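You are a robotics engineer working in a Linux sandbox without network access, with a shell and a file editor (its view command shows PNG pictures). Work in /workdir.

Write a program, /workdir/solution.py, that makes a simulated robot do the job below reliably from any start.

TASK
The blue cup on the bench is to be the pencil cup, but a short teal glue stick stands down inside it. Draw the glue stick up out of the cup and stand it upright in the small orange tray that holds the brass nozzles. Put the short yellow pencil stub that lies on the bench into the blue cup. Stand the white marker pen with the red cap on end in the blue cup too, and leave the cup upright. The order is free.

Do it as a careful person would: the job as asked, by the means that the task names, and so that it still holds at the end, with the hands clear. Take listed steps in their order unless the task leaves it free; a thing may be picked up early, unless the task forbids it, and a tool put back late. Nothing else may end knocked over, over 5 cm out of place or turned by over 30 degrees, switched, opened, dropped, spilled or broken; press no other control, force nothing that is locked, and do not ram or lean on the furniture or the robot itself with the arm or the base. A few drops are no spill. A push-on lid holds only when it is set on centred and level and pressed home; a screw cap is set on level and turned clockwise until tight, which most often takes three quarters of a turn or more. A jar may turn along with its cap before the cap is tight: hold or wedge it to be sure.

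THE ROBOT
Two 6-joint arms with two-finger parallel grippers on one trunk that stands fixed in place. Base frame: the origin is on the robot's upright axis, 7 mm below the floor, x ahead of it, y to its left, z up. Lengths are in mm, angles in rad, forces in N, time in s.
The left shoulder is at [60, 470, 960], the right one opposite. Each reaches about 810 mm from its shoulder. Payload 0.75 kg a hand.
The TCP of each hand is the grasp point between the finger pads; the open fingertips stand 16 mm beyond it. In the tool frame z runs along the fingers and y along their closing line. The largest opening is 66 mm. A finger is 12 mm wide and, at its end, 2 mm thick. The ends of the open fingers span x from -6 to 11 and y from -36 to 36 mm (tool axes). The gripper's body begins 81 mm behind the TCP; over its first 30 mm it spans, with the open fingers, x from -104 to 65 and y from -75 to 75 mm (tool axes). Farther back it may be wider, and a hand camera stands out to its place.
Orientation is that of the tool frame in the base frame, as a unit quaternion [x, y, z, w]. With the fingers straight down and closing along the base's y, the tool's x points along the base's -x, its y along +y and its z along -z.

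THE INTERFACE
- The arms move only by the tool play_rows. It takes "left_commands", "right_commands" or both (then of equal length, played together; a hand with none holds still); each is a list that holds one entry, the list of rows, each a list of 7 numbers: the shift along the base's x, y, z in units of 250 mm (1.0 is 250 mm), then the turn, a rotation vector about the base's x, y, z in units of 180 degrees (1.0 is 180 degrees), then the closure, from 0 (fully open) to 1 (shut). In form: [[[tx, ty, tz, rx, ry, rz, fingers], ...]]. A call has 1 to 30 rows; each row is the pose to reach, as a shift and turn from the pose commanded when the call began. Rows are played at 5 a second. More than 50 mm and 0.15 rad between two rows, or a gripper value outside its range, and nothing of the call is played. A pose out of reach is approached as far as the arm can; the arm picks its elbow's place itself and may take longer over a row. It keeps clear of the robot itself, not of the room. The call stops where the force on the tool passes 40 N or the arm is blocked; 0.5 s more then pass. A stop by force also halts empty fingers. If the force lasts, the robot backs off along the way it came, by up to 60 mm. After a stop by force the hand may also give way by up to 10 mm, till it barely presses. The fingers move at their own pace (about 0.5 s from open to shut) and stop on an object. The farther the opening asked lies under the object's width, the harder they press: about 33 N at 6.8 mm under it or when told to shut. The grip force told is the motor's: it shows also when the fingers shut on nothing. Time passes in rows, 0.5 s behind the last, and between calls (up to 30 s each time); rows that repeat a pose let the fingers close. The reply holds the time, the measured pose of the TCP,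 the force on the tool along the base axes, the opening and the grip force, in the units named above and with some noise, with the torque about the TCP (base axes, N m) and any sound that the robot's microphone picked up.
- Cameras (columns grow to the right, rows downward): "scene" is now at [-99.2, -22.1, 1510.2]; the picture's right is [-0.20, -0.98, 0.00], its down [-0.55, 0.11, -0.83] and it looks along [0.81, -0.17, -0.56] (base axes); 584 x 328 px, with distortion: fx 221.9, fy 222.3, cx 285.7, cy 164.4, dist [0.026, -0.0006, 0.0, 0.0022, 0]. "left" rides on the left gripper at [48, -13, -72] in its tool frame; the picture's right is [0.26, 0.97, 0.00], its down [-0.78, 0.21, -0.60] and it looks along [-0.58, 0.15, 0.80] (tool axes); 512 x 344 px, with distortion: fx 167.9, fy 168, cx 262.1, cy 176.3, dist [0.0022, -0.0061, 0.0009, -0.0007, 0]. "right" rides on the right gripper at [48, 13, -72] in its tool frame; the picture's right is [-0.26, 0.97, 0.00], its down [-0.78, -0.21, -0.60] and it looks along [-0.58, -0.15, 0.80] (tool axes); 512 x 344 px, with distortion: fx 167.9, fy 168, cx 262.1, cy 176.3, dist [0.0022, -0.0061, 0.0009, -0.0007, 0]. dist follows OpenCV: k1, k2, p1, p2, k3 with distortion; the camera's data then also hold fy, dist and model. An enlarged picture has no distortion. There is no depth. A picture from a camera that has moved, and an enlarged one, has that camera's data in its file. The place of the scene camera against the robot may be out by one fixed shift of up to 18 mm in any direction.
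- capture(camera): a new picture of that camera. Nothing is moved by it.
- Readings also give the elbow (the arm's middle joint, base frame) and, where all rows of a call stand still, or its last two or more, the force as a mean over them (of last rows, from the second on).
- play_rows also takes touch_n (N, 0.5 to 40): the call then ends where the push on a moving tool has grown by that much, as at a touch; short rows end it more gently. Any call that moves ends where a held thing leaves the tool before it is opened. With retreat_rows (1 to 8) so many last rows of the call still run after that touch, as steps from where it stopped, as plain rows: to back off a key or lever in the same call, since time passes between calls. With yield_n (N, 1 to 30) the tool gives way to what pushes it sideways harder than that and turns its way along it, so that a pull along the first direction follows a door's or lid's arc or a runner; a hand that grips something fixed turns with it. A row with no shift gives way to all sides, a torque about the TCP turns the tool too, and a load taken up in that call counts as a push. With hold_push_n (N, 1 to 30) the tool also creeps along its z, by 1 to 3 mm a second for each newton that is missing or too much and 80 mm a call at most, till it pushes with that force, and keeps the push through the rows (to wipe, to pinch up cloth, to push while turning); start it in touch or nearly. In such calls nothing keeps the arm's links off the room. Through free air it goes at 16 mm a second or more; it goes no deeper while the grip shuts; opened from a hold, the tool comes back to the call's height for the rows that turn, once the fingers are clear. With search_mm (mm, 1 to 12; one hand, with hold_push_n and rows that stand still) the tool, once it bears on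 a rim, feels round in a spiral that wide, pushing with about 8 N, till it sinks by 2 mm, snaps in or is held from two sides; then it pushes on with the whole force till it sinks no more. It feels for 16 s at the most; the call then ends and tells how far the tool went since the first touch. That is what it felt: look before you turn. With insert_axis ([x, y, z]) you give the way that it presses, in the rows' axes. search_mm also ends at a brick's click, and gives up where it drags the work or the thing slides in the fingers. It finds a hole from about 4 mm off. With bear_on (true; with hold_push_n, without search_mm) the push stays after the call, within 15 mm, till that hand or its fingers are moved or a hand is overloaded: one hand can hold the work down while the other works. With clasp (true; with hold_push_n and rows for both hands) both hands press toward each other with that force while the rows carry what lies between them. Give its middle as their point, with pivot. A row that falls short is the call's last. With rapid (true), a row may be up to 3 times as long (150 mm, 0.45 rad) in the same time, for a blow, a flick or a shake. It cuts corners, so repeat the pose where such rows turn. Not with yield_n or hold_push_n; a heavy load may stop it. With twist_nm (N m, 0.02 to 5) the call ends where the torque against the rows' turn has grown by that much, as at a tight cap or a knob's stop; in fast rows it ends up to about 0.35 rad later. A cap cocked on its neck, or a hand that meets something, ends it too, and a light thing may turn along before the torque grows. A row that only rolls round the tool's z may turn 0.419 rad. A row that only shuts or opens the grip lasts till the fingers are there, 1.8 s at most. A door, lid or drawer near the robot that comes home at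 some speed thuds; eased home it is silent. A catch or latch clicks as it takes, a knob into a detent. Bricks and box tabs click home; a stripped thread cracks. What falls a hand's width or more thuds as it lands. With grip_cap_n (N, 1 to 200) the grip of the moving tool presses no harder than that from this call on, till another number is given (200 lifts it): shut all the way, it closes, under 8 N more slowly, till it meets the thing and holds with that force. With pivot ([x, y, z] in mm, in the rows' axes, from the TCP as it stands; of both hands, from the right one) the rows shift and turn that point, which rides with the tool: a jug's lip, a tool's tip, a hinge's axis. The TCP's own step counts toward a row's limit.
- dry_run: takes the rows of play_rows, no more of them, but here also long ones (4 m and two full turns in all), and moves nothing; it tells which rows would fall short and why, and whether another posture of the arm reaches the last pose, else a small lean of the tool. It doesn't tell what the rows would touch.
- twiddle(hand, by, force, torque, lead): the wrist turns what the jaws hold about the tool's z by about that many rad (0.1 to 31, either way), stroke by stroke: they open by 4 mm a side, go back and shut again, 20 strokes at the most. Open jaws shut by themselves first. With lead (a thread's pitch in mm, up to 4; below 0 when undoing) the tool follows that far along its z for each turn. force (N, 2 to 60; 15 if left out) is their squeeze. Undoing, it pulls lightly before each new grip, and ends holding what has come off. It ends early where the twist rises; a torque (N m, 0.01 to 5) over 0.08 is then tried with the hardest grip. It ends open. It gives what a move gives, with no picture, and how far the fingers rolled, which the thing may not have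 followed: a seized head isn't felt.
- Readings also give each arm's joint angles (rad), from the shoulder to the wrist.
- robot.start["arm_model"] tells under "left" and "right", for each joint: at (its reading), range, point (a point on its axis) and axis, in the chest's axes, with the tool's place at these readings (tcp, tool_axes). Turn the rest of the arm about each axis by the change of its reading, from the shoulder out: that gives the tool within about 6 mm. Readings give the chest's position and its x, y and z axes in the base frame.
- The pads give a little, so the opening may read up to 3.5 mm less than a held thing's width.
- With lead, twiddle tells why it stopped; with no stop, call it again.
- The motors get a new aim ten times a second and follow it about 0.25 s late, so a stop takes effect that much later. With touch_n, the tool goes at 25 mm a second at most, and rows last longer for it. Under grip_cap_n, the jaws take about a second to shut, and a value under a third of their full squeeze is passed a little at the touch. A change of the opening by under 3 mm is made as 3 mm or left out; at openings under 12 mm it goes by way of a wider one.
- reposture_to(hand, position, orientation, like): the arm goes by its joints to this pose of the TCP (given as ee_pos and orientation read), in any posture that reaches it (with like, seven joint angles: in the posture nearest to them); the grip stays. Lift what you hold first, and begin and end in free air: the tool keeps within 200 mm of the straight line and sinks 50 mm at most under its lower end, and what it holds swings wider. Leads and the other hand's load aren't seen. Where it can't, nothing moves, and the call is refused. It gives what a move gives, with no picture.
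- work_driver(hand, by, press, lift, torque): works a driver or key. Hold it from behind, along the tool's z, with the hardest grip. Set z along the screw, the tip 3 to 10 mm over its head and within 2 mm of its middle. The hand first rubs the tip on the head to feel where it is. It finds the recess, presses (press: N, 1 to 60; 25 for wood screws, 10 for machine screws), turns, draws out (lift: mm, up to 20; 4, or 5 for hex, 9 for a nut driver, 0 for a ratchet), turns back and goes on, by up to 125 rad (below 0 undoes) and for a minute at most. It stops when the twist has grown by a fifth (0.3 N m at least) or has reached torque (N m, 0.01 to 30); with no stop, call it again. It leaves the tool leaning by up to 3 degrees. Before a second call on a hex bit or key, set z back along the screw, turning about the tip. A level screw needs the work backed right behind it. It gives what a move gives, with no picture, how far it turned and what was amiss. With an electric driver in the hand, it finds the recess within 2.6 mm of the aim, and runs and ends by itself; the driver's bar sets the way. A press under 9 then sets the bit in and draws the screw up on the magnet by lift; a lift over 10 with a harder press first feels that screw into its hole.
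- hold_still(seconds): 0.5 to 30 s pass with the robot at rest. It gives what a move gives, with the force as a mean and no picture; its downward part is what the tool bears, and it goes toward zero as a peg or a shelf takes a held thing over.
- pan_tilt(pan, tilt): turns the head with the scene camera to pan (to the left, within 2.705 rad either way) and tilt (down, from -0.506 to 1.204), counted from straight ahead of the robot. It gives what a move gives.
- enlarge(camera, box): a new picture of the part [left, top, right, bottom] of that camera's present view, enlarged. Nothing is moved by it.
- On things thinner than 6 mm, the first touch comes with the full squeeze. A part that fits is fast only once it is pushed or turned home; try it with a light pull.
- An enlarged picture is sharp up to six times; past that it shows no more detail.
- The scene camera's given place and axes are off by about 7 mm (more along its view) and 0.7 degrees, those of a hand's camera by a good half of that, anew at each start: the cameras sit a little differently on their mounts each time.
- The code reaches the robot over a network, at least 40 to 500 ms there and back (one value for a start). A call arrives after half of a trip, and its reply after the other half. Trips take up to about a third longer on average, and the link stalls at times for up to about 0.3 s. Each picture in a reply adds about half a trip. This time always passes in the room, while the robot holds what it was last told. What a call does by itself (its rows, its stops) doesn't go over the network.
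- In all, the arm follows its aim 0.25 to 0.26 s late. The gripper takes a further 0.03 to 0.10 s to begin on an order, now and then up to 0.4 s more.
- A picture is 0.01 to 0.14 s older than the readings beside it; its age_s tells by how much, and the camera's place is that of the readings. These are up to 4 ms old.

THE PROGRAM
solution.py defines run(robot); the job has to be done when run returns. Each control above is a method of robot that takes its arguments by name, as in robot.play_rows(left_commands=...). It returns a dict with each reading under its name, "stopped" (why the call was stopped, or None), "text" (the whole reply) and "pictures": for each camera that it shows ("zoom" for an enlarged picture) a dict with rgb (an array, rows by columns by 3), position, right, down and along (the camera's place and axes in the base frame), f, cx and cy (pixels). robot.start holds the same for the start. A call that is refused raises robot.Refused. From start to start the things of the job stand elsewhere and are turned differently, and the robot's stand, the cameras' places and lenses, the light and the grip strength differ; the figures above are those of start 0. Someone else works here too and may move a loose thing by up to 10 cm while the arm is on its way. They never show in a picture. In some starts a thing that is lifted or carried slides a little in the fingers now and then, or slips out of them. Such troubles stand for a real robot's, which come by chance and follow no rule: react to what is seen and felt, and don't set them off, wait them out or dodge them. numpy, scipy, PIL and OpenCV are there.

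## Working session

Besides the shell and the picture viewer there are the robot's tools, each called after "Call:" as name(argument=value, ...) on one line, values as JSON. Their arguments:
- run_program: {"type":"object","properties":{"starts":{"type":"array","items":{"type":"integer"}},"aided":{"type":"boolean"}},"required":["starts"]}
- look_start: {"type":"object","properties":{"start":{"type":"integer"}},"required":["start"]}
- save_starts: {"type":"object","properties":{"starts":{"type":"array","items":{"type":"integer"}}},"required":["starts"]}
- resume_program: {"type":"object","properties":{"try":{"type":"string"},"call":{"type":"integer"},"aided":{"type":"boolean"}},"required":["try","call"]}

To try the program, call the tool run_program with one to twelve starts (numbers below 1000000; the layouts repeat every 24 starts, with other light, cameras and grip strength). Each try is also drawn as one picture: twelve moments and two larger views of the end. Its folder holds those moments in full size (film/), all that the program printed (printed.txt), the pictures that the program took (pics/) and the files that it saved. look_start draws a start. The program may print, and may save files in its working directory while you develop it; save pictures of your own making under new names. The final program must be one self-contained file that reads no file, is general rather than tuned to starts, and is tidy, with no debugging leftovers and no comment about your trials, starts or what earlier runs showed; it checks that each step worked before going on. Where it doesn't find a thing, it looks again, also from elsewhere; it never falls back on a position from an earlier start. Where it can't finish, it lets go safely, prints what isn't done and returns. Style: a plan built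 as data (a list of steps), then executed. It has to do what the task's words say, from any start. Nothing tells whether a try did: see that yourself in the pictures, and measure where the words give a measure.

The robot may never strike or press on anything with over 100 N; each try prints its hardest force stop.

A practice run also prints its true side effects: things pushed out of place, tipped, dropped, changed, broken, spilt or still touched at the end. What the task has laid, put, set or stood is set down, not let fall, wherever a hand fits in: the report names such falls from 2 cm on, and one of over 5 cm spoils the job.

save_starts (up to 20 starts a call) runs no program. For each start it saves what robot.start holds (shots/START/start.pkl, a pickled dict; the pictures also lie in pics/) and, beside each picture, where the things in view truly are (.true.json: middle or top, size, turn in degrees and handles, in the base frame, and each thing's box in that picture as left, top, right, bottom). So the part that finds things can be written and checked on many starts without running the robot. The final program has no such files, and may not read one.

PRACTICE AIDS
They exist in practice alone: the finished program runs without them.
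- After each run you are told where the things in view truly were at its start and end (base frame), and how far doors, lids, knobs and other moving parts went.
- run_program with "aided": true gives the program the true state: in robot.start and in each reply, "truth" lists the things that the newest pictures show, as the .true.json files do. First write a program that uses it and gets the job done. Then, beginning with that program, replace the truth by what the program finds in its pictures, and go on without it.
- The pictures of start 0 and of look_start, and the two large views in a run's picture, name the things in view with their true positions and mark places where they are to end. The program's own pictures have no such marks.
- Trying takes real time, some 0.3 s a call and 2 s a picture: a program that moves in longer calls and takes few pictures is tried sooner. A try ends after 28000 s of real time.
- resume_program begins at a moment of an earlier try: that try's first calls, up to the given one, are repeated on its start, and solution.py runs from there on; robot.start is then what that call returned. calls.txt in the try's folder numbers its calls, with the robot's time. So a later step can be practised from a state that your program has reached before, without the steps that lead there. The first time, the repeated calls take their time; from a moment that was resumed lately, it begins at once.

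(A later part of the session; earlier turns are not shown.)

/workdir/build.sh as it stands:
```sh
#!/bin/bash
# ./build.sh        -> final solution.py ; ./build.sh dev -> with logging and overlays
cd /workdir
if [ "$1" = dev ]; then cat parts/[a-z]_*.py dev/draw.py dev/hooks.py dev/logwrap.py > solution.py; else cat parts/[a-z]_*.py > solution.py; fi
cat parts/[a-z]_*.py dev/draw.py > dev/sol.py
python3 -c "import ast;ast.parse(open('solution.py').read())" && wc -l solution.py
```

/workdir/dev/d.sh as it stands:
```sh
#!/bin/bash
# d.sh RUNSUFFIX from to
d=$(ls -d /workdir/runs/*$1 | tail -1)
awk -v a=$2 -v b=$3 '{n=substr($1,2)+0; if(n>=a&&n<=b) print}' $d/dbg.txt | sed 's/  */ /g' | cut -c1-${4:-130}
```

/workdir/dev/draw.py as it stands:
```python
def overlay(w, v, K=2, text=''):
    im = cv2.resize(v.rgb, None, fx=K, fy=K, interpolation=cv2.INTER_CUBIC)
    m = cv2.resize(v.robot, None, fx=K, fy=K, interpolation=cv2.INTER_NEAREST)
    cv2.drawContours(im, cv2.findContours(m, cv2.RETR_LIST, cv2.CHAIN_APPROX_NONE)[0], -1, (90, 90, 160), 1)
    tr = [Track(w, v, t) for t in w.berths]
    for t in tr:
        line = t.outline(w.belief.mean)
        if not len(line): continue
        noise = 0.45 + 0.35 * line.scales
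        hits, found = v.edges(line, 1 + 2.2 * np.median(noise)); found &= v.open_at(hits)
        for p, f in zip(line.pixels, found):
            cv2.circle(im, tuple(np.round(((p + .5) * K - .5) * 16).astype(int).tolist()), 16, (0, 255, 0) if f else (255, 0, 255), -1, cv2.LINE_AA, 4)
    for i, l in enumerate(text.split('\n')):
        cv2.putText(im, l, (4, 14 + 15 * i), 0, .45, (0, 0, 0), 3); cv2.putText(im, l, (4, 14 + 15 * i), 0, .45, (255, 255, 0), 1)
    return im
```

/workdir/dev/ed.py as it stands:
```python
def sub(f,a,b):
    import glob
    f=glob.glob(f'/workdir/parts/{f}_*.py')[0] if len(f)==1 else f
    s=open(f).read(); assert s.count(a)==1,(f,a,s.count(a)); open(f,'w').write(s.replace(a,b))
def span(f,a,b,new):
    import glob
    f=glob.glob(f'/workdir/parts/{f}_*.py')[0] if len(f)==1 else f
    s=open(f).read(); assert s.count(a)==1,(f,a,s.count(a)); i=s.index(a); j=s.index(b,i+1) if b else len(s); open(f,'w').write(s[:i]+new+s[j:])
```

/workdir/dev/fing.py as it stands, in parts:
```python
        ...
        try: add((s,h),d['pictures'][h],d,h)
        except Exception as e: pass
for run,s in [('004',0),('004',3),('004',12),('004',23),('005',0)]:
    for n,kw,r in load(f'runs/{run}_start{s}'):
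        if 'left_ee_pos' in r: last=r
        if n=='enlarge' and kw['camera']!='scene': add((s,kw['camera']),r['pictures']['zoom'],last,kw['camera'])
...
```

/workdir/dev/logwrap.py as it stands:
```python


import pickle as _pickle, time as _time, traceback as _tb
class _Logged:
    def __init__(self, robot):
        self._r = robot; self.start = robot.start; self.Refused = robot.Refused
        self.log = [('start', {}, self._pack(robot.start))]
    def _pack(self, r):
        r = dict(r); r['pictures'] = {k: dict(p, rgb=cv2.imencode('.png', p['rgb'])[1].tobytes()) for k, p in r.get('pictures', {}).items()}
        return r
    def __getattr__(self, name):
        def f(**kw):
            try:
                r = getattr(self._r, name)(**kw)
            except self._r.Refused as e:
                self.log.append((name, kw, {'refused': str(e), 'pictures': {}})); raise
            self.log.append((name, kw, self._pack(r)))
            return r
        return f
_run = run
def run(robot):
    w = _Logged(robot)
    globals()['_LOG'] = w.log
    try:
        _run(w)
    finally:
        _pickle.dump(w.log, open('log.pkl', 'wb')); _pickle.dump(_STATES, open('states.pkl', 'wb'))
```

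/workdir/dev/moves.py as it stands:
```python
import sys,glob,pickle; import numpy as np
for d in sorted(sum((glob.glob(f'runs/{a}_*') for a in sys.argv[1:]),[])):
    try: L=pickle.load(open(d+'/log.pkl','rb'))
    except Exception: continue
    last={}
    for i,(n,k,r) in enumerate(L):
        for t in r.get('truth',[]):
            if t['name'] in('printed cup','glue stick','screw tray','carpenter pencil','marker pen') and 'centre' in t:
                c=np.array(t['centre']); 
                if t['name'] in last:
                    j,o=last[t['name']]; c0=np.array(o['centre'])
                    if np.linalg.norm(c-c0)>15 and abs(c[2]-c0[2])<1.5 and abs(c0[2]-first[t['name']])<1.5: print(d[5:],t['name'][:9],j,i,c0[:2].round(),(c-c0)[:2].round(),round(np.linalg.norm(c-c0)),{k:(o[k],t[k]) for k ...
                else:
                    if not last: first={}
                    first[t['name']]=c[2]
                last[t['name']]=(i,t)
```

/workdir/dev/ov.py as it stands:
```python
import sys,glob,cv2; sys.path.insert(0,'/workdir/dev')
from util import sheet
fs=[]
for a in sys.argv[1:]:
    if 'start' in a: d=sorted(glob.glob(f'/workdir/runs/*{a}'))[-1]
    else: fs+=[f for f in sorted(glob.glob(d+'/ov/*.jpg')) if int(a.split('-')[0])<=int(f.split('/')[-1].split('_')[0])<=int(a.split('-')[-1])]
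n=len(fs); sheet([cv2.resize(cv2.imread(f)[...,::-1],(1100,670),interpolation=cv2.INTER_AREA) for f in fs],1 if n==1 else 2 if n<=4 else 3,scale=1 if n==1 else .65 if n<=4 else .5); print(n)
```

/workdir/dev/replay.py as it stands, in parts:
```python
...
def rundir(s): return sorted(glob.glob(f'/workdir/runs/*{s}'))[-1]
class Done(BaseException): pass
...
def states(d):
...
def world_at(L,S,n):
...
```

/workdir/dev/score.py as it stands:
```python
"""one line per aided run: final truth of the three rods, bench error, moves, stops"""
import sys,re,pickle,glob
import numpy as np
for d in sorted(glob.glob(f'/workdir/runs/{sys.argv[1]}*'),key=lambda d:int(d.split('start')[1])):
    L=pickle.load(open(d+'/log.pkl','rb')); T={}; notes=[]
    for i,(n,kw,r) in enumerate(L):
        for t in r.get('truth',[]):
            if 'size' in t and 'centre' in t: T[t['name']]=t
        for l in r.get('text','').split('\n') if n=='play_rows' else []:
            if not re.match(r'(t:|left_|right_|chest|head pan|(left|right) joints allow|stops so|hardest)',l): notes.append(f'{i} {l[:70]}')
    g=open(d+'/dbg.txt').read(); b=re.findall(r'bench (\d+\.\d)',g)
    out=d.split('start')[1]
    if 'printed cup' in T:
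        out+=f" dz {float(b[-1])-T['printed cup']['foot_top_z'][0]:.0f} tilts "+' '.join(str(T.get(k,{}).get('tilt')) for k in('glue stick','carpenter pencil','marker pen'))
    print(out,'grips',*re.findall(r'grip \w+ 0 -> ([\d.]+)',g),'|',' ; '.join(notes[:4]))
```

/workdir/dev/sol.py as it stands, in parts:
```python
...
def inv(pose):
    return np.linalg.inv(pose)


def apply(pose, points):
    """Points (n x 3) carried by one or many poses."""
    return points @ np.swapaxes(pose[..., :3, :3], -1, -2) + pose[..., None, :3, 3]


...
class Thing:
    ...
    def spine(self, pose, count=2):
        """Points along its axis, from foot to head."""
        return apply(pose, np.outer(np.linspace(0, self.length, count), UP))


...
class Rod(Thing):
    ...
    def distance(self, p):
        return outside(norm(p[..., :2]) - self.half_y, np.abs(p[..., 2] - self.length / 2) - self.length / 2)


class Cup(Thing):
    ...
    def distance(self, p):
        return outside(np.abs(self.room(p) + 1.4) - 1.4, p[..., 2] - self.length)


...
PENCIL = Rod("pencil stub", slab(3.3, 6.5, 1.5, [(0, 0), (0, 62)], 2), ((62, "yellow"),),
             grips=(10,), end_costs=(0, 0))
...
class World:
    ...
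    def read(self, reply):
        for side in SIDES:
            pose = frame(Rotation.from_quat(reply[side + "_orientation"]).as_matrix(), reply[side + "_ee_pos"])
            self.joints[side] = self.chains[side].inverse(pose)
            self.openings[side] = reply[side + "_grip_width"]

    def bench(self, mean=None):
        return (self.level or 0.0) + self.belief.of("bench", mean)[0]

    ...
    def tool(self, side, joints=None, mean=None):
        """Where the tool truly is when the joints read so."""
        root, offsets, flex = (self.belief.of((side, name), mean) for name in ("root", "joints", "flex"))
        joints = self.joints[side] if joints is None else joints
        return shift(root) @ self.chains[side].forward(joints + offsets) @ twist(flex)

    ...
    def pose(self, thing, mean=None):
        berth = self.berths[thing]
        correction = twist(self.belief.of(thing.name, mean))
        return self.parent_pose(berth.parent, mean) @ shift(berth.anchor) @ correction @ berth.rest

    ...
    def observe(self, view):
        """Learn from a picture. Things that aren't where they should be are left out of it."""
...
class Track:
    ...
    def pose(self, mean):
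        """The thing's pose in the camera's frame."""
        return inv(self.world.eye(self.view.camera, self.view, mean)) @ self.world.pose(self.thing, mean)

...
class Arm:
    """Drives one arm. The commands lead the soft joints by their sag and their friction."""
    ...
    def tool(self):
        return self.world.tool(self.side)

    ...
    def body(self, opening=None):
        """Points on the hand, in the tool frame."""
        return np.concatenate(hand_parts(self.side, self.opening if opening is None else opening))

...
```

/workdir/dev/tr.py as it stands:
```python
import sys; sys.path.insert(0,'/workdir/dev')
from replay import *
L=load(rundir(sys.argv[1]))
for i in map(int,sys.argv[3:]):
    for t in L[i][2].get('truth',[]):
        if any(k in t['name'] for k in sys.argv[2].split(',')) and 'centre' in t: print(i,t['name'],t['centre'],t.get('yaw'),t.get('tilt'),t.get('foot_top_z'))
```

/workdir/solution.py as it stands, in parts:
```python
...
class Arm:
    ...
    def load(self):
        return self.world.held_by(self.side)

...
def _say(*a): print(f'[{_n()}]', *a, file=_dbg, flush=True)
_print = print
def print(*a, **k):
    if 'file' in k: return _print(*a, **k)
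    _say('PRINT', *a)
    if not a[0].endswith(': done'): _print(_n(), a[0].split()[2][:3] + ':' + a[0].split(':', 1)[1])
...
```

```bash
cd /workdir && python3 - <<'E'
import sys; sys.path.insert(0,'dev')
from ed import *
sub('dev/draw.py','1 + 2.2 * np.median(noise))','1 + 2.2 * np.median(noise), 0)')
sub('dev/logwrap.py','''        _run(w)
    finally:''','''        _run(w)
    except Exception as e:
        _say('CRASH', _tb.format_exc()); _print('CRASH', repr(e)[:80])
    finally:''')
E
cat > dev/smoke.py <<'E'
"""Feeds an old log to solution.py as far as the calls agree in kind; catches plain coding errors."""
import sys,os,runpy,tempfile; sys.path.insert(0,'/workdir/dev')
from replay import *
L=load(rundir(sys.argv[1] if len(sys.argv)>1 else '014_start17'))
class Loose(Replay):
    def __getattr__(s,name):
        def f(**kw):
            if s.i+1>=len(s.L): raise Done()
            if name=='play_rows' and s.L[s.i+1][0]!=name: return [r for n,k,r in s.L[:s.i+1] if n==name][-1]
            while s.L[s.i+1][0]!=name:
                s.i+=1
                if s.i+1>=len(s.L): raise Done()
            s.i+=1; return s.L[s.i][2]
        return f
os.chdir(tempfile.mkdtemp()); R=Loose(L)
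try: runpy.run_path('/workdir/solution.py')['run'](R)
except Done: pass
print('smoke reached',R.i,'of',len(L))
E
rm -rf runs/015_*; ./build.sh dev; time python3 dev/smoke.py 2>&1 | tail -8
```

```text
1669 solution.py
88 pen: the left hand doesn't get to its place
CRASH KeyError('scene')
smoke reached 118 of 160
real	0m10.986s
user	0m12.948s
sys	0m0.284s
```

Call:
run_program(starts=[19,20,21,22,23,49,50,51], aided=true)

```text
start 19: the program ran to its end; ended at 251 s after 182 calls; force stops 0; side effects: none; picture: runs/016_start19/film.png
truly, at the start (base frame, mm): glue stick middle [526.0, -22.0, 916.0], turned -139.0 degrees; screw tray top [558.0, 219.0, 862.0], turned 63.0 degrees; carpenter pencil middle [433.0, 130.0, 862.0], turned 127.0 degrees; printed cup middle [526.0, -22.0, 896.0], turned -139.0 degrees; marker pen middle [536.0, -159.0, 868.0], turned 38.0 degrees; screw tray middle [558.0, 219.0, 871.0], turned 63.0 degrees
truly, at the end (base frame, mm): glue stick middle [531.0, 203.0, 911.0], turned -145.0 degrees; screw tray top [558.0, 219.0, 862.0], turned 63.0 degrees; carpenter pencil middle [543.0, -9.0, 898.0], turned -52.0 degrees; printed cup middle [528.0, -21.0, 896.0], turned -139.0 degrees; marker pen middle [518.0, -27.0, 935.0], turned -17.0 degrees
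truly, parts that move: press ram slides from 0 (shut) to 62 (open) mm: -0 at the start, -0 to -0 on the way, -0 at the end; press lever turns from 0 (shut) to 110 (open) degrees: -0 at the start, -0 to -0 on the way, -0 at the end
69 glu: the tray is not where it was

start 20: the program ran to its end; ended at 362 s after 227 calls; force stops 0; side effects: none; picture: runs/016_start20/film.png
truly, at the start (base frame, mm): glue stick middle [374.0, -382.0, 923.0], turned 178.0 degrees; screw tray top [475.0, -262.0, 869.0], turned 164.0 degrees; carpenter pencil middle [321.0, -207.0, 869.0], turned 21.0 degrees; printed cup middle [374.0, -382.0, 903.0], turned 178.0 degrees; marker pen middle [310.0, -494.0, 875.0], turned 144.0 degrees; hex driver middle [498.0, -536.0, 872.0], turned 178.0 degrees; ball bearing middle [503.0, -436.0, 869.0], turned 178.0 degrees; ball bearing middle [504.0, -396.0, 869.0], turned 178.0 degrees; printed wheel middle [573.0, -408.0, 872.0], turned 178.0 degrees; screw tray middle [475.0, -262.0, 878.0], turned 164.0 degrees; brass nozzle middle [465.0, -252.0, 874.0], turned 154.0 degrees; brass nozzle middle [489.0, -259.0, 874.0], turned 154.0 degrees; test cube middle [497.0, -786.0, 881.0], turned -162.0 degrees; sanding block middle [655.0, -361.0, 881.0], turned 178.0 degrees; parts tray middle [635.0, -670.0, 878.0], turned -92.0 degrees
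truly, at the end (base frame, mm): glue stick middle [496.0, -285.0, 918.0], turned -169.0 degrees; screw tray top [475.0, -262.0, 869.0], turned 164.0 degrees; carpenter pencil middle [389.0, -366.0, 905.0], turned -46.0 degrees; printed cup middle [376.0, -381.0, 903.0], turned 180.0 degrees; marker pen middle [369.0, -393.0, 942.0], turned -12.0 degrees; ball bearing middle [503.0, -436.0, 869.0], turned 178.0 degrees; ball bearing middle [504.0, -396.0, 869.0], turned 178.0 degrees; hex driver middle [498.0, -536.0, 872.0], turned 178.0 degrees; screw tray middle [475.0, -262.0, 878.0], turned 164.0 degrees; brass nozzle middle [465.0, -252.0, 874.0], turned 154.0 degrees; brass nozzle middle [489.0, -259.0, 874.0], turned 154.0 degrees; printed wheel middle [573.0, -408.0, 872.0], turned 178.0 degrees
truly, parts that move: press ram slides from 0 (shut) to 62 (open) mm: -0 at the start, -0 to -0 on the way, -0 at the end; press lever turns from 0 (shut) to 110 (open) degrees: -0 at the start, -0 to -0 on the way, -0 at the end
36 glu: the glue stick needs another grasp
44 glu: the glue stick is not where it was
52 glu: the glue stick is not where it was
60 glu: the glue stick is not where it was
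68 glu: the glue stick is not where it was
76 glu: the glue stick needs another grasp
176 mar: the marker pen slipped out of the fingers

start 21: the program ran to its end; ended at 259 s after 186 calls; force stops 0; side effects: none; picture: runs/016_start21/film.png
truly, at the start (base frame, mm): glue stick middle [506.0, -25.0, 918.0], turned -132.0 degrees; screw tray top [540.0, 243.0, 864.0], turned -160.0 degrees; carpenter pencil middle [443.0, 26.0, 864.0], turned -60.0 degrees; printed cup middle [506.0, -25.0, 898.0], turned -132.0 degrees; marker pen middle [617.0, -131.0, 870.0], turned 36.0 degrees; screw tray middle [540.0, 243.0, 873.0], turned -160.0 degrees; ball bearing middle [601.0, 64.0, 864.0], turned -132.0 degrees; press ram middle [686.0, 351.0, 1023.0], slid to -0.0 (shut 0.0, open 62.0); ball bearing middle [630.0, 37.0, 864.0], turned -132.0 degrees; printed wheel middle [655.0, 109.0, 867.0], turned -132.0 degrees; sanding block middle [672.0, 202.0, 876.0], turned -132.0 degrees
truly, at the end (base frame, mm): glue stick middle [568.0, 236.0, 913.0], turned -79.0 degrees; screw tray top [540.0, 243.0, 864.0], turned -160.0 degrees; carpenter pencil middle [520.0, -11.0, 900.0], turned 130.0 degrees; printed cup middle [506.0, -25.0, 898.0], turned -132.0 degrees; marker pen middle [499.0, -32.0, 937.0], turned -6.0 degrees; brass nozzle middle [526.0, 246.0, 869.0], turned -170.0 degrees; brass nozzle middle [550.0, 254.0, 869.0], turned -170.0 degrees; screw tray middle [540.0, 243.0, 873.0], turned -160.0 degrees; press ram middle [686.0, 351.0, 1023.0], slid to -0.0 (shut 0.0, open 62.0)
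truly, parts that move: press ram slides from 0 (shut) to 62 (open) mm: -0 at the start, -0 to -0 on the way, -0 at the end; press lever turns from 0 (shut) to 110 (open) degrees: -0 at the start, -0 to -0 on the way, -0 at the end
84 pen: the pencil stub is not where it was

start 22: the program ran to its end; ended at 192 s after 153 calls; force stops 0; side effects: none; picture: runs/016_start22/film.png
truly, at the start (base frame, mm): glue stick middle [533.0, -13.0, 911.0], turned -136.0 degrees; screw tray top [570.0, 253.0, 857.0], turned -61.0 degrees; carpenter pencil middle [439.0, 42.0, 857.0], turned -1.0 degrees; printed cup middle [533.0, -13.0, 891.0], turned -136.0 degrees; marker pen middle [527.0, -161.0, 863.0], turned -48.0 degrees; screw tray middle [570.0, 253.0, 866.0], turned -61.0 degrees; ball bearing middle [633.0, 70.0, 857.0], turned -136.0 degrees
truly, at the end (base frame, mm): glue stick middle [575.0, 283.0, 906.0], turned -94.0 degrees; screw tray top [571.0, 253.0, 857.0], turned -61.0 degrees; carpenter pencil middle [549.0, -32.0, 893.0], turned -140.0 degrees; printed cup middle [536.0, -16.0, 891.0], turned -137.0 degrees; marker pen middle [531.0, -4.0, 930.0], turned 3.0 degrees; screw tray middle [571.0, 253.0, 866.0], turned -61.0 degrees
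truly, parts that move: press ram slides from 0 (shut) to 62 (open) mm: -0 at the start, -0 to -0 on the way, -0 at the end; press lever turns from 0 (shut) to 110 (open) degrees: -0 at the start, -0 to -0 on the way, -0 at the end

start 23: the program ran to its end; ended at 241 s after 178 calls; force stops 4, the hardest at 41 N; side effects: bead cup tipped; bead cup was pushed out of place; bead cup was dropped, not set down; picture: runs/016_start23/film.png
truly, at the start (base frame, mm): glue stick middle [518.0, 40.0, 917.0], turned -129.0 degrees; screw tray top [494.0, 220.0, 862.0], turned -151.0 degrees; carpenter pencil middle [434.0, -11.0, 862.0], turned -37.0 degrees; printed cup middle [518.0, 40.0, 897.0], turned -129.0 degrees; marker pen middle [496.0, -96.0, 868.0], turned 169.0 degrees; screw tray middle [494.0, 220.0, 872.0], turned -151.0 degrees; ball bearing middle [607.0, 136.0, 863.0], turned -129.0 degrees
truly, at the end (base frame, mm): glue stick middle [482.0, 191.0, 912.0], turned -121.0 degrees; screw tray top [494.0, 220.0, 862.0], turned -151.0 degrees; carpenter pencil middle [420.0, -27.0, 862.0], turned -37.0 degrees; printed cup middle [168.0, -701.0, 35.0], turned -117.0 degrees; marker pen middle [496.0, -120.0, 869.0], turned 178.0 degrees; brass nozzle middle [480.0, 220.0, 867.0], turned -161.0 degrees; brass nozzle middle [502.0, 232.0, 867.0], turned -161.0 degrees; screw tray middle [494.0, 220.0, 872.0], turned -151.0 degrees; press ram middle [675.0, 428.0, 1022.0], slid to -0.0 (shut 0.0, open 62.0); cleaning cloth middle [457.0, 411.0, 725.0], its own corners [[522.0, 502.0, 646.0], [382.0, 324.0, 653.0], [396.0, 323.0, 654.0], [531.0, 505.0, 661.0]], 9% lying open
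truly, parts that move: press ram slides from 0 (shut) to 62 (open) mm: -0 at the start, -0 to -0 on the way, -0 at the end; press lever turns from 0 (shut) to 110 (open) degrees: -0 at the start, -0 to -0 on the way, -0 at the end
112 pen: the right arm is held up
141 pen: the cup is nowhere to be seen
176 mar: the cup is nowhere to be seen
178 pen: NOT done, the cup is nowhere to be seen
178 mar: NOT done, the cup is nowhere to be seen

start 49: the program ran to its end; ended at 237 s after 170 calls; force stops 0; side effects: none; picture: runs/016_start49/film.png
truly, at the start (base frame, mm): glue stick middle [525.0, -45.0, 915.0], turned -131.0 degrees; screw tray top [496.0, 184.0, 861.0], turned -123.0 degrees; carpenter pencil middle [398.0, 53.0, 861.0], turned -53.0 degrees; printed cup middle [525.0, -45.0, 896.0], turned -131.0 degrees; marker pen middle [646.0, -197.0, 867.0], turned 117.0 degrees; screw tray middle [496.0, 184.0, 870.0], turned -123.0 degrees; ball bearing middle [618.0, 47.0, 861.0], turned -131.0 degrees
truly, at the end (base frame, mm): glue stick middle [522.0, 197.0, 910.0], turned -22.0 degrees; screw tray top [496.0, 184.0, 861.0], turned -123.0 degrees; carpenter pencil middle [539.0, -31.0, 897.0], turned 137.0 degrees; printed cup middle [526.0, -45.0, 896.0], turned -131.0 degrees; marker pen middle [514.0, -51.0, 935.0], turned 147.0 degrees; brass nozzle middle [496.0, 199.0, 866.0], turned -133.0 degrees; brass nozzle middle [483.0, 178.0, 866.0], turned -133.0 degrees; screw tray middle [496.0, 184.0, 870.0], turned -123.0 degrees; press ram middle [694.0, 337.0, 1021.0], slid to -0.0 (shut 0.0, open 62.0)
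truly, parts that move: press ram slides from 0 (shut) to 62 (open) mm: -0 at the start, -0 to -0 on the way, -0 at the end; press lever turns from 0 (shut) to 110 (open) degrees: -0 at the start, -0 to -0 on the way, -0 at the end

start 50: the program ran to its end; ended at 196 s after 157 calls; force stops 0; side effects: none; picture: runs/016_start50/film.png
truly, at the start (base frame, mm): glue stick middle [536.0, 27.0, 909.0], turned -132.0 degrees; screw tray top [479.0, 129.0, 855.0], turned -22.0 degrees; carpenter pencil middle [409.0, 172.0, 855.0], turned 140.0 degrees; printed cup middle [536.0, 27.0, 889.0], turned -132.0 degrees; marker pen middle [542.0, -167.0, 861.0], turned 175.0 degrees; brass nozzle middle [465.0, 127.0, 860.0], turned -32.0 degrees; screw tray middle [479.0, 129.0, 864.0], turned -22.0 degrees; ball bearing middle [631.0, 116.0, 855.0], turned -132.0 degrees; ball bearing middle [661.0, 90.0, 855.0], turned -132.0 degrees
truly, at the end (base frame, mm): glue stick middle [462.0, 153.0, 904.0], turned -84.0 degrees; screw tray top [479.0, 129.0, 855.0], turned -22.0 degrees; carpenter pencil middle [552.0, 13.0, 892.0], turned -132.0 degrees; printed cup middle [537.0, 27.0, 889.0], turned -132.0 degrees; marker pen middle [530.0, 37.0, 928.0], turned 39.0 degrees
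truly, parts that move: press ram slides from 0 (shut) to 62 (open) mm: -0 at the start, -0 to -0 on the way, -0 at the end; press lever turns from 0 (shut) to 110 (open) degrees: -0 at the start, -0 to -0 on the way, -0 at the end

start 51: the program ran to its end; ended at 283 s after 205 calls; force stops 0; side effects: none; picture: runs/016_start51/film.png
truly, at the start (base frame, mm): glue stick middle [505.0, -32.0, 913.0], turned -137.0 degrees; screw tray top [480.0, 138.0, 858.0], turned 98.0 degrees; carpenter pencil middle [321.0, 11.0, 859.0], turned 19.0 degrees; printed cup middle [505.0, -32.0, 893.0], turned -137.0 degrees; marker pen middle [612.0, -243.0, 864.0], turned -166.0 degrees; screw tray middle [480.0, 138.0, 868.0], turned 98.0 degrees; ball bearing middle [606.0, 50.0, 859.0], turned -137.0 degrees
truly, at the end (base frame, mm): glue stick middle [466.0, 108.0, 908.0], turned -175.0 degrees; screw tray top [480.0, 138.0, 858.0], turned 98.0 degrees; carpenter pencil middle [533.0, -27.0, 896.0], turned 163.0 degrees; printed cup middle [509.0, -29.0, 893.0], turned -136.0 degrees; marker pen middle [492.0, -28.0, 922.0], turned 157.0 degrees
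truly, parts that move: press ram slides from 0 (shut) to 62 (open) mm: -0 at the start, -0 to -0 on the way, -0 at the end; press lever turns from 0 (shut) to 110 (open) degrees: -0 at the start, -0 to -0 on the way, -0 at the end
82 pen: the pencil stub is not where it was
109 pen: the fingers didn't close on the pencil stub
```

```bash
cd /workdir && r=$(ls runs | tail -1 | cut -c1-3); python3 dev/score.py $r; python3 dev/moves.py $r
```

```text
19 dz 3 tilts 0 70 90 grips 23.1 11.9 15.5 | 
20 dz 5 tilts 0 70 89 grips 23.2 12.0 19.1 16.8 | 176 stopped in row 6 (right hand): the held thing left the tool; the comma
21 dz 3 tilts 0 69 90 grips 23.4 11.9 15.2 | 
22 dz 2 tilts 0 71 89 grips 23.2 11.8 18.4 | 
23 dz 871 tilts 0 0 126 grips 23.5 12.0 | 109 stopped in row 7 (right hand): the force on the tool passed its limit  ; 110 stopped in row 4 (right hand): the force on the tool passed its limit  ; 111 stopped in row 4 (right hand): the force on the tool passed its limit  ; 112 stopped in row 4 (right hand): the force on the tool passed its limit 
49 dz 3 tilts 0 69 90 grips 23.4 11.9 18.7 | 
50 dz 0 tilts 0 72 89 grips 23.3 11.8 18.8 | 
51 dz 3 tilts 0 90 123 grips 23.1 0.0 11.8 18.7 | 
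016_start21 carpenter 81 82 [443.  26.] [-79.  13.] 80 {'yaw': (-60.0, -63.0)}
016_start23 printed c 107 108 [518.  40.] [-45. -47.] 65 {'yaw': (-129.0, -134.0)}
016_start23 printed c 112 113 [465. -16.] [-22. -27.] 35 {'yaw': (-135.0, -133.0)}
016_start23 marker pe 113 114 [496. -96.] [  0. -24.] 24 {'yaw': (171.0, 178.0)}
016_start51 carpenter 79 80 [321.  11.] [76. 22.] 79 {'yaw': (19.0, 15.0)}
```

```bash
cd /workdir && grep GRASP runs/016_start23/dbg.txt; dev/d.sh 016_start23 92 116; python3 - <<'E'
import sys; sys.path.insert(0,'dev')
from replay import *
L=load(rundir('016_start23'))
for i in range(100,116):
    n,k,r=L[i]
    if n=='play_rows': print(i,len(list(k.values())[0][0]),r.get('right_ee_pos'), r.get('right_force'),r.get('right_joint angles'))
E
```

```text
[34] GRASP glue stick left 0.1 46.6 slant 55
[75] GRASP pencil stub right 11.5 35.0 slant -30
[92] line right [428.9 -31.6 879.4] miss [-0. 0. 1.1]
[93] grip right 0 -> 12.0
[94] line right [427.5 -28.8 902. ] miss [ 0.5 1.1 -2.5]
[96] travel right [ 531.2 10. 1028.6] [0.86, 0.61, 1.03, -0.34, 0.67, -2.56]
[97] obs scene strain 1 tra 0.85/0.98 cup 1.00/0.98 glu 0.87/0.94 mar 0.45/0.96 pen 0.18/1.00 bench 862.2
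[98] obs right strain 3 tra 0.45/1.00 glu 0.35/1.00 pen 0.25/0.93 bench 862.4
[101] travel right [ 529.1 47.8 1013.8] [0.78, 0.73, 0.87, 0.32, 0.7, 2.73]
[102] obs scene strain 2 tra 0.85/1.00 cup 0.88/1.00 glu 0.88/0.92 mar 0.65/0.92 pen 0.55/0.88 bench 862.3
[103] obs right strain 4 tra 0.90/0.98 glu 0.88/1.00 pen 0.27/1.00 bench 862.2
[104] line right [ 527.2 46.2 1005.4] miss [-0.8 0.2 0.5]
[105] line right [533.1 51.1 941.5] miss [ 0.1 0. -2.1]
[106] obs scene strain 0 tra 0.57/1.00 cup 0.60/0.97 glu 0.85/0.86 mar 0.35/0.90 pen 0.22/0.00 bench 862.2
[107] obs right strain 2 tra 0.48/1.00 cup 0.33/1.00 glu 0.40/1.00 pen 0.42/0.00 bench 862.2
[107] adopt pencil stub True strain 2 pen 0.18/0.36 [539.3 59.6 946.6] tilt 167
[108] line right [485.3 3.7 916.8] miss [-47.8 -48.2 -21.6]
[109] STOP stopped in row 7 (right hand): the force on the tool passed its limit at 40 N (the reading
[110] STOP stopped in row 4 (right hand): the force on the tool passed its limit at 41 N (the reading
[111] STOP stopped in row 4 (right hand): the force on the tool passed its limit at 40 N (the reading
[112] STOP stopped in row 4 (right hand): the force on the tool passed its limit at 40 N (the reading
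[112] PRINT put the pencil stub into the cup: the right arm is held up
[113] line right [445.7 -42.1 904.1] miss [-29.4 -33.6 -62. ]
[115] travel right [ 282.7 -450.4 1129.1] [0.1, -0.49, 1.8, 0.0, 1.75, 0.0]
[116] obs scene strain 0 tra 0.57/1.00 glu 0.85/0.92 cup 1.00/0.00 mar 0.77/0.00 bench 862.1
100 20 [526.3, 34.2, 1010.1] [-16.8, -14.9, -3.7] [0.803, 0.691, 0.0, 0.92, 0.124, 0.686, 1.161]
101 18 [527.1, 44.8, 1010.4] [-14.7, -13.7, -3.4] [0.775, 0.726, 0.0, 0.874, 0.328, 0.689, 2.73]
104 4 [524.9, 42.3, 1002.1] [-15.9, -14.3, -3.7] [0.771, 0.735, 0.0, 0.871, 0.328, 0.723, 2.749]
105 14 [530.2, 46.9, 938.7] [-24.5, -22.9, -4.9] [0.771, 0.894, 0.0, 0.724, 0.295, 0.84, 2.78]
108 10 [479.6, 0.4, 915.9] [18.5, 18.7, 27.7] [0.801, 1.028, 0.0, 0.391, 0.129, 1.491, 2.922]
109 10 [468.0, -11.7, 907.9] [-4.1, -4.4, 0.2] [0.801, 1.03, 0.0, 0.405, 0.129, 1.564, 2.929]
110 7 [467.8, -11.9, 907.1] [-7.0, -7.7, -1.7] [0.801, 1.023, 0.0, 0.424, 0.127, 1.553, 2.927]
111 6 [467.3, -13.4, 906.2] [-17.1, -19.5, -5.2] [0.801, 1.007, 0.0, 0.456, 0.126, 1.538, 2.927]
112 4 [469.9, -11.4, 905.7] [-3.6, -4.6, -1.0] [0.803, 1.011, 0.0, 0.45, 0.122, 1.525, 2.936]
113 10 [440.3, -45.0, 904.9] [-7.0, -6.3, 3.5] [0.799, 1.014, 0.0, 0.44, 0.119, 1.758, 2.951]
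114 20 [406.1, -337.7, 1115.0] [15.8, 6.1, 8.2] [0.339, 0.063, 0.0, 1.311, 0.051, 1.778, 1.019]
115 10 [276.6, -448.1, 1128.7] [9.4, 2.9, 9.6] [0.099, -0.464, 0.0, 1.787, 0.002, 1.778, -0.007]
```

```bash
cd /workdir && python3 dev/ov.py 016_start23 98-98 102-107; python3 dev/tr.py 016_start23 carp,printed 103 106 107
```

```text
5
103 carpenter pencil [530.0, 61.0, 984.0] 150.0 84 [952.0, 1016.0]
103 printed cup [518.0, 40.0, 897.0] -129.0 0 [859.0, 934.0]
103 printed wheel [659.0, 184.0, 865.0] -129.0 0 [859.0, 871.0]
106 carpenter pencil [531.0, 59.0, 910.0] 150.0 75 [879.0, 941.0]
106 printed cup [518.0, 40.0, 897.0] -129.0 0 [859.0, 934.0]
106 printed wheel [659.0, 184.0, 865.0] -129.0 0 [859.0, 871.0]
107 carpenter pencil [531.0, 59.0, 910.0] 150.0 75 [879.0, 941.0]
107 printed cup [518.0, 40.0, 897.0] -129.0 0 [859.0, 934.0]
107 printed wheel [659.0, 184.0, 865.0] -129.0 0 [859.0, 871.0]
```

View /tmp/a.png

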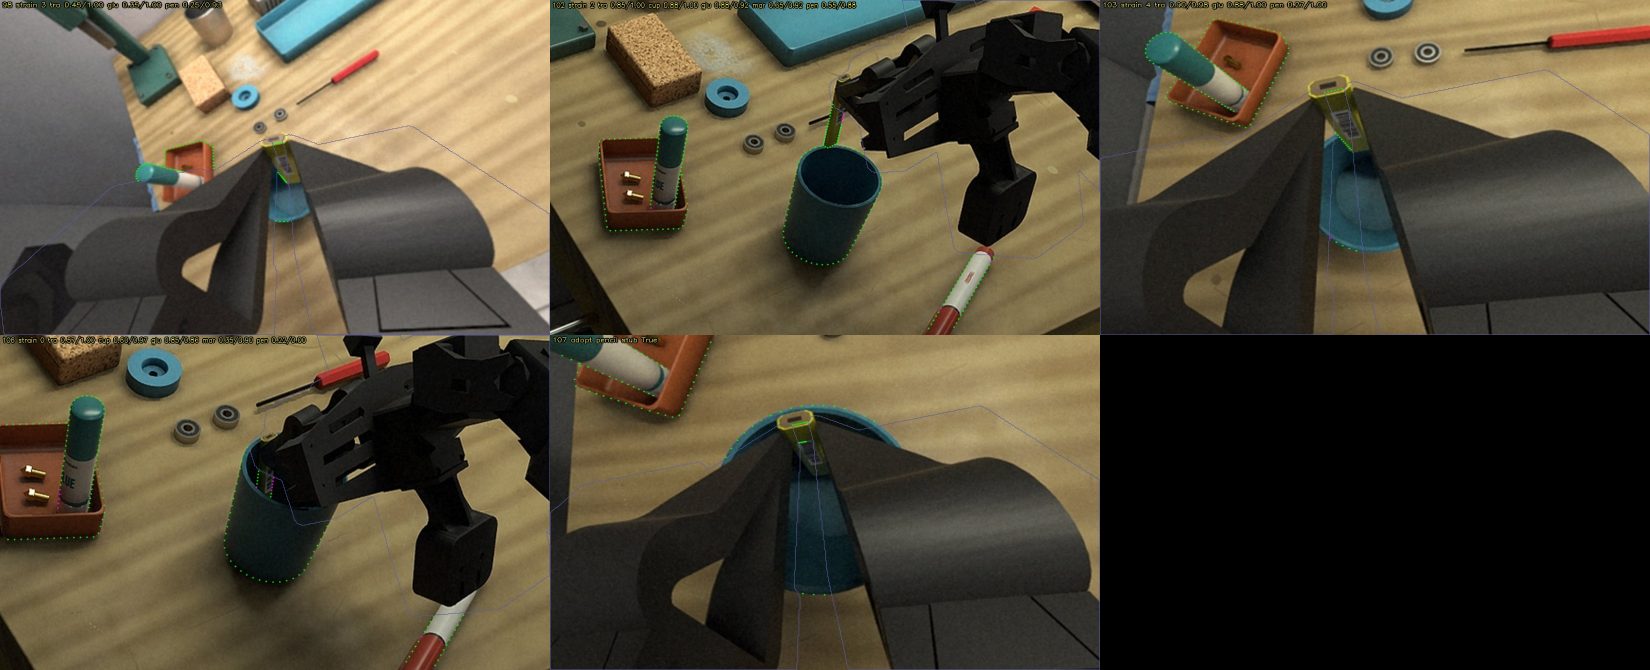

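```bash
cd /workdir && dev/d.sh 016_start20 30 45 | grep -v "grip\|travel"; dev/d.sh 016_start19 66 69;  dev/d.sh 016_start51 86 110 | grep -v "obs scene"; python3 dev/ov.py 016_start20 36-36 44-44 016_start19 68-69 016_start51 99-100
```

```text
[30] adopt marker pen True strain 0 mar 1.00/0.88 [ 375.4 -547.6 893.9] tilt 90
[31] obs scene strain 0 tra 1.00/1.00 cup 1.00/0.88 glu 0.45/0.81 pen 0.40/1.00 bench 885.5
[32] obs scene strain 0 tra 0.70/1.00 cup 1.00/0.90 glu 0.45/0.78 mar 1.00/0.87 bench 885.1
[32] GRASP glue stick right 0.2 46.6 slant 75
[35] obs scene strain 0 tra 0.73/1.00 cup 1.00/0.90 glu 0.45/0.78 mar 1.00/0.87 bench 884.8
[36] obs right strain 8 tra 0.75/1.00 cup 1.00/0.98 mar 0.30/0.89 pen 0.72/0.95 glu 0.70/0.00 bench 871.8
[36] adopt glue stick False strain 2 glu 0.50/0.47 [ 392.5 -385.6 880.8] tilt 0
[36] adopt glue stick True strain 7 glu 0.53/0.75 [ 382.7 -379.1 884.3] tilt 12
[36] PRINT stand the glue stick in the tray: the glue stick needs another grasp
[37] line right [ 358.9 -387. 1149.2] miss [ 0.1 -0.6 -1. ]
[39] obs scene strain 0 tra 1.00/1.00 cup 1.00/0.90 glu 0.53/0.75 pen 0.40/1.00 bench 872.0
[40] obs scene strain 0 tra 0.57/1.00 cup 1.00/0.92 glu 0.53/0.72 mar 1.00/0.85 bench 872.0
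[40] GRASP glue stick right 0.2 46.6 slant 70
[43] obs scene strain 0 tra 0.57/0.97 cup 0.83/0.96 glu 0.40/0.79 mar 1.00/0.85 bench 871.9
[44] obs right strain 0 tra 0.73/1.00 cup 0.90/0.87 pen 1.00/0.97 glu 0.73/0.00 bench 871.9
[44] adopt glue stick False strain 0 glu 0.40/0.71 [ 392.7 -380.8 880.9] tilt 0
[44] adopt glue stick False strain 1 glu 0.37/0.59 [ 392.5 -385.8 886.2] tilt 25
[44] PRINT stand the glue stick in the tray: the glue stick is not where it was
[45] line right [ 327.3 -375.9 1122. ] miss [-0.1 0. -1.2]
[66] line left [535.5 209.2 986.5] miss [ 0.8 -0. 0.8]
[67] line left [534.6 208.2 969.9] miss [-0.1 -1. 2.2]
[68] obs scene strain 0 tra 0.83/1.00 cup 0.20/0.92 glu 0.62/1.00 pen 0.60/1.00 bench 862.3
[69] obs left strain 1 glu 0.80/1.00 pen 1.00/0.90 tra 0.28/0.00 cup 0.70/0.00 mar 0.22/0.00 bench 862.1
[69] PRINT stand the glue stick in the tray: the tray is not where it was
[89] adopt pencil stub True strain 0 pen 1.00/1.00 [410.9 -1.9 861. ] tilt 90
[89] GRASP pencil stub right 10.5 25.0 slant -35
[90] grip right 25.0 -> 25.0
[92] travel right [419.7 -44.3 978.2] [0.67, 0.51, 1.22, 0.67, 1.17, 1.85]
[94] obs right strain 1 tra 0.48/1.00 glu 0.28/1.00 pen 1.00/0.98 bench 858.2
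[95] travel right [417.9 -36.7 921.1] [0.68, 0.57, 1.31, 0.72, 1.04, 1.77]
[97] obs right strain 1 tra 0.20/1.00 pen 1.00/1.00 bench 858.1
[98] line right [413.2 -20.2 891.5] miss [-1.2 -1.5 -1. ]
[100] obs right strain 0 tra 0.12/1.00 pen 1.00/1.00 bench 858.1
[101] line right [413.6 -13.8 885.5] miss [ 0.6 -0.6 1.1]
[102] grip right 25.0 -> 25.0
[103] line right [412.7 -6.7 879.1] miss [0.9 0.9 2.9]
[104] line right [412.9 -5.7 879.1] miss [1.1 1.9 2.9]
[105] line right [412.8 -6.3 878.8] miss [1. 1.3 2.6]
[106] line right [412.1 -7.5 878.7] miss [0.3 0.1 2.5]
[107] line right [413.3 -5.1 879. ] miss [ 2.1 -0.3 9.9]
[108] line right [413.3 -5.1 879.1] miss [ 0. -0. 1.1]
[109] grip right 0 -> 0.0
[109] PRINT put the pencil stub into the cup: the fingers didn't close on the pencil stub
[110] grip right 8.0 -> 8.1
6
```

View /tmp/a.png

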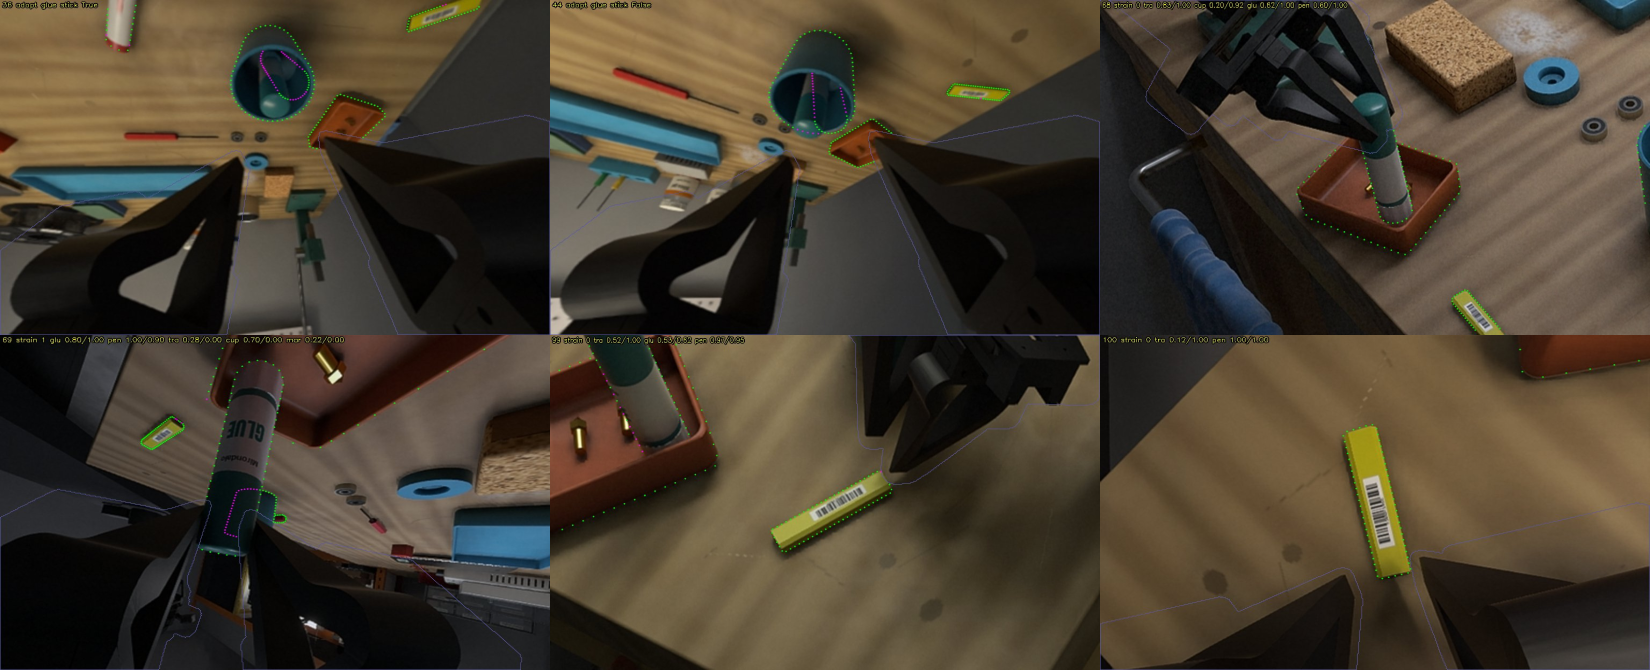

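```bash
cd /workdir && python3 dev/tr.py 016_start51 carp,"printed cup" 100 108 109 114 | cut -c1-70; cat > /tmp/t.py <<'E'
import sys; sys.path.insert(0,'dev')
from replay import *
from sol import *
np.set_printoptions(precision=2,suppress=True,linewidth=200)
d=rundir('016_start51'); L=load(d); S=states(d)
w,v=world_at(L,S,100); w.observe(v)
for i in (103,107):
    w.read(L[i][2]); a=Arm(None,w,'right'); P=a.body(); g=w.distance(apply(a.tool,P),[PENCIL]); print(g.min(),P[g.argmin()],apply(a.tool,P)[:,2].min()-w.bench(), L[i][2]['right_force'])
    print(PENCIL.spine(inv(a.tool)@w.pose(PENCIL)), a.tool[2,:3])
E
python3 /tmp/t.py; dev/d.sh 016_start20 17 27;  python3 dev/ov.py 016_start20 22-27
```

```text
100 carpenter pencil [397.0, 33.0, 859.0] 15.0 0 [855.0, 862.0]
100 printed cup [505.0, -32.0, 893.0] -137.0 0 [855.0, 930.0]
108 carpenter pencil [397.0, 33.0, 859.0] 15.0 0 [855.0, 862.0]
108 printed cup [506.0, -29.0, 893.0] -136.0 0 [855.0, 930.0]
109 carpenter pencil [397.0, 33.0, 859.0] 15.0 0 [855.0, 862.0]
109 printed cup [506.0, -29.0, 893.0] -136.0 0 [855.0, 930.0]
114 carpenter pencil [397.0, 33.0, 859.0] 15.0 0 [855.0, 862.0]
114 printed cup [506.0, -32.0, 893.0] -136.0 0 [855.0, 930.0]
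12.716867548744691 [-23.   38.5 -59.5] 6.638654276760803 [-9.4, -9.3, 3.0]
[[-6.4  -1.43 17.07]
 [44.24 -1.92 52.85]] [ 0.58  0.05 -0.82]
11.551463144606824 [-23.   38.5 -59.5] 6.5385671229159925 [6.9, 3.5, 15.6]
[[-7.52 -2.44 16.13]
 [42.97 -2.38 52.11]] [ 0.58  0.05 -0.81]
[17] obs scene strain 0 cup 1.00/0.90 bench 884.9
[18] press [ 824.3 -287.9 894.9]
[20] adopt tray True strain 1 tra 1.00/1.00 [ 489. -275.8 885.1] tilt 0
[26] obs scene strain 0 tra 1.00/1.00 cup 1.00/0.88 bench 885.5
[26] adopt glue stick True strain 0 glu 0.45/0.81 [ 371.6 -386.8 894.4] tilt 0
1
```

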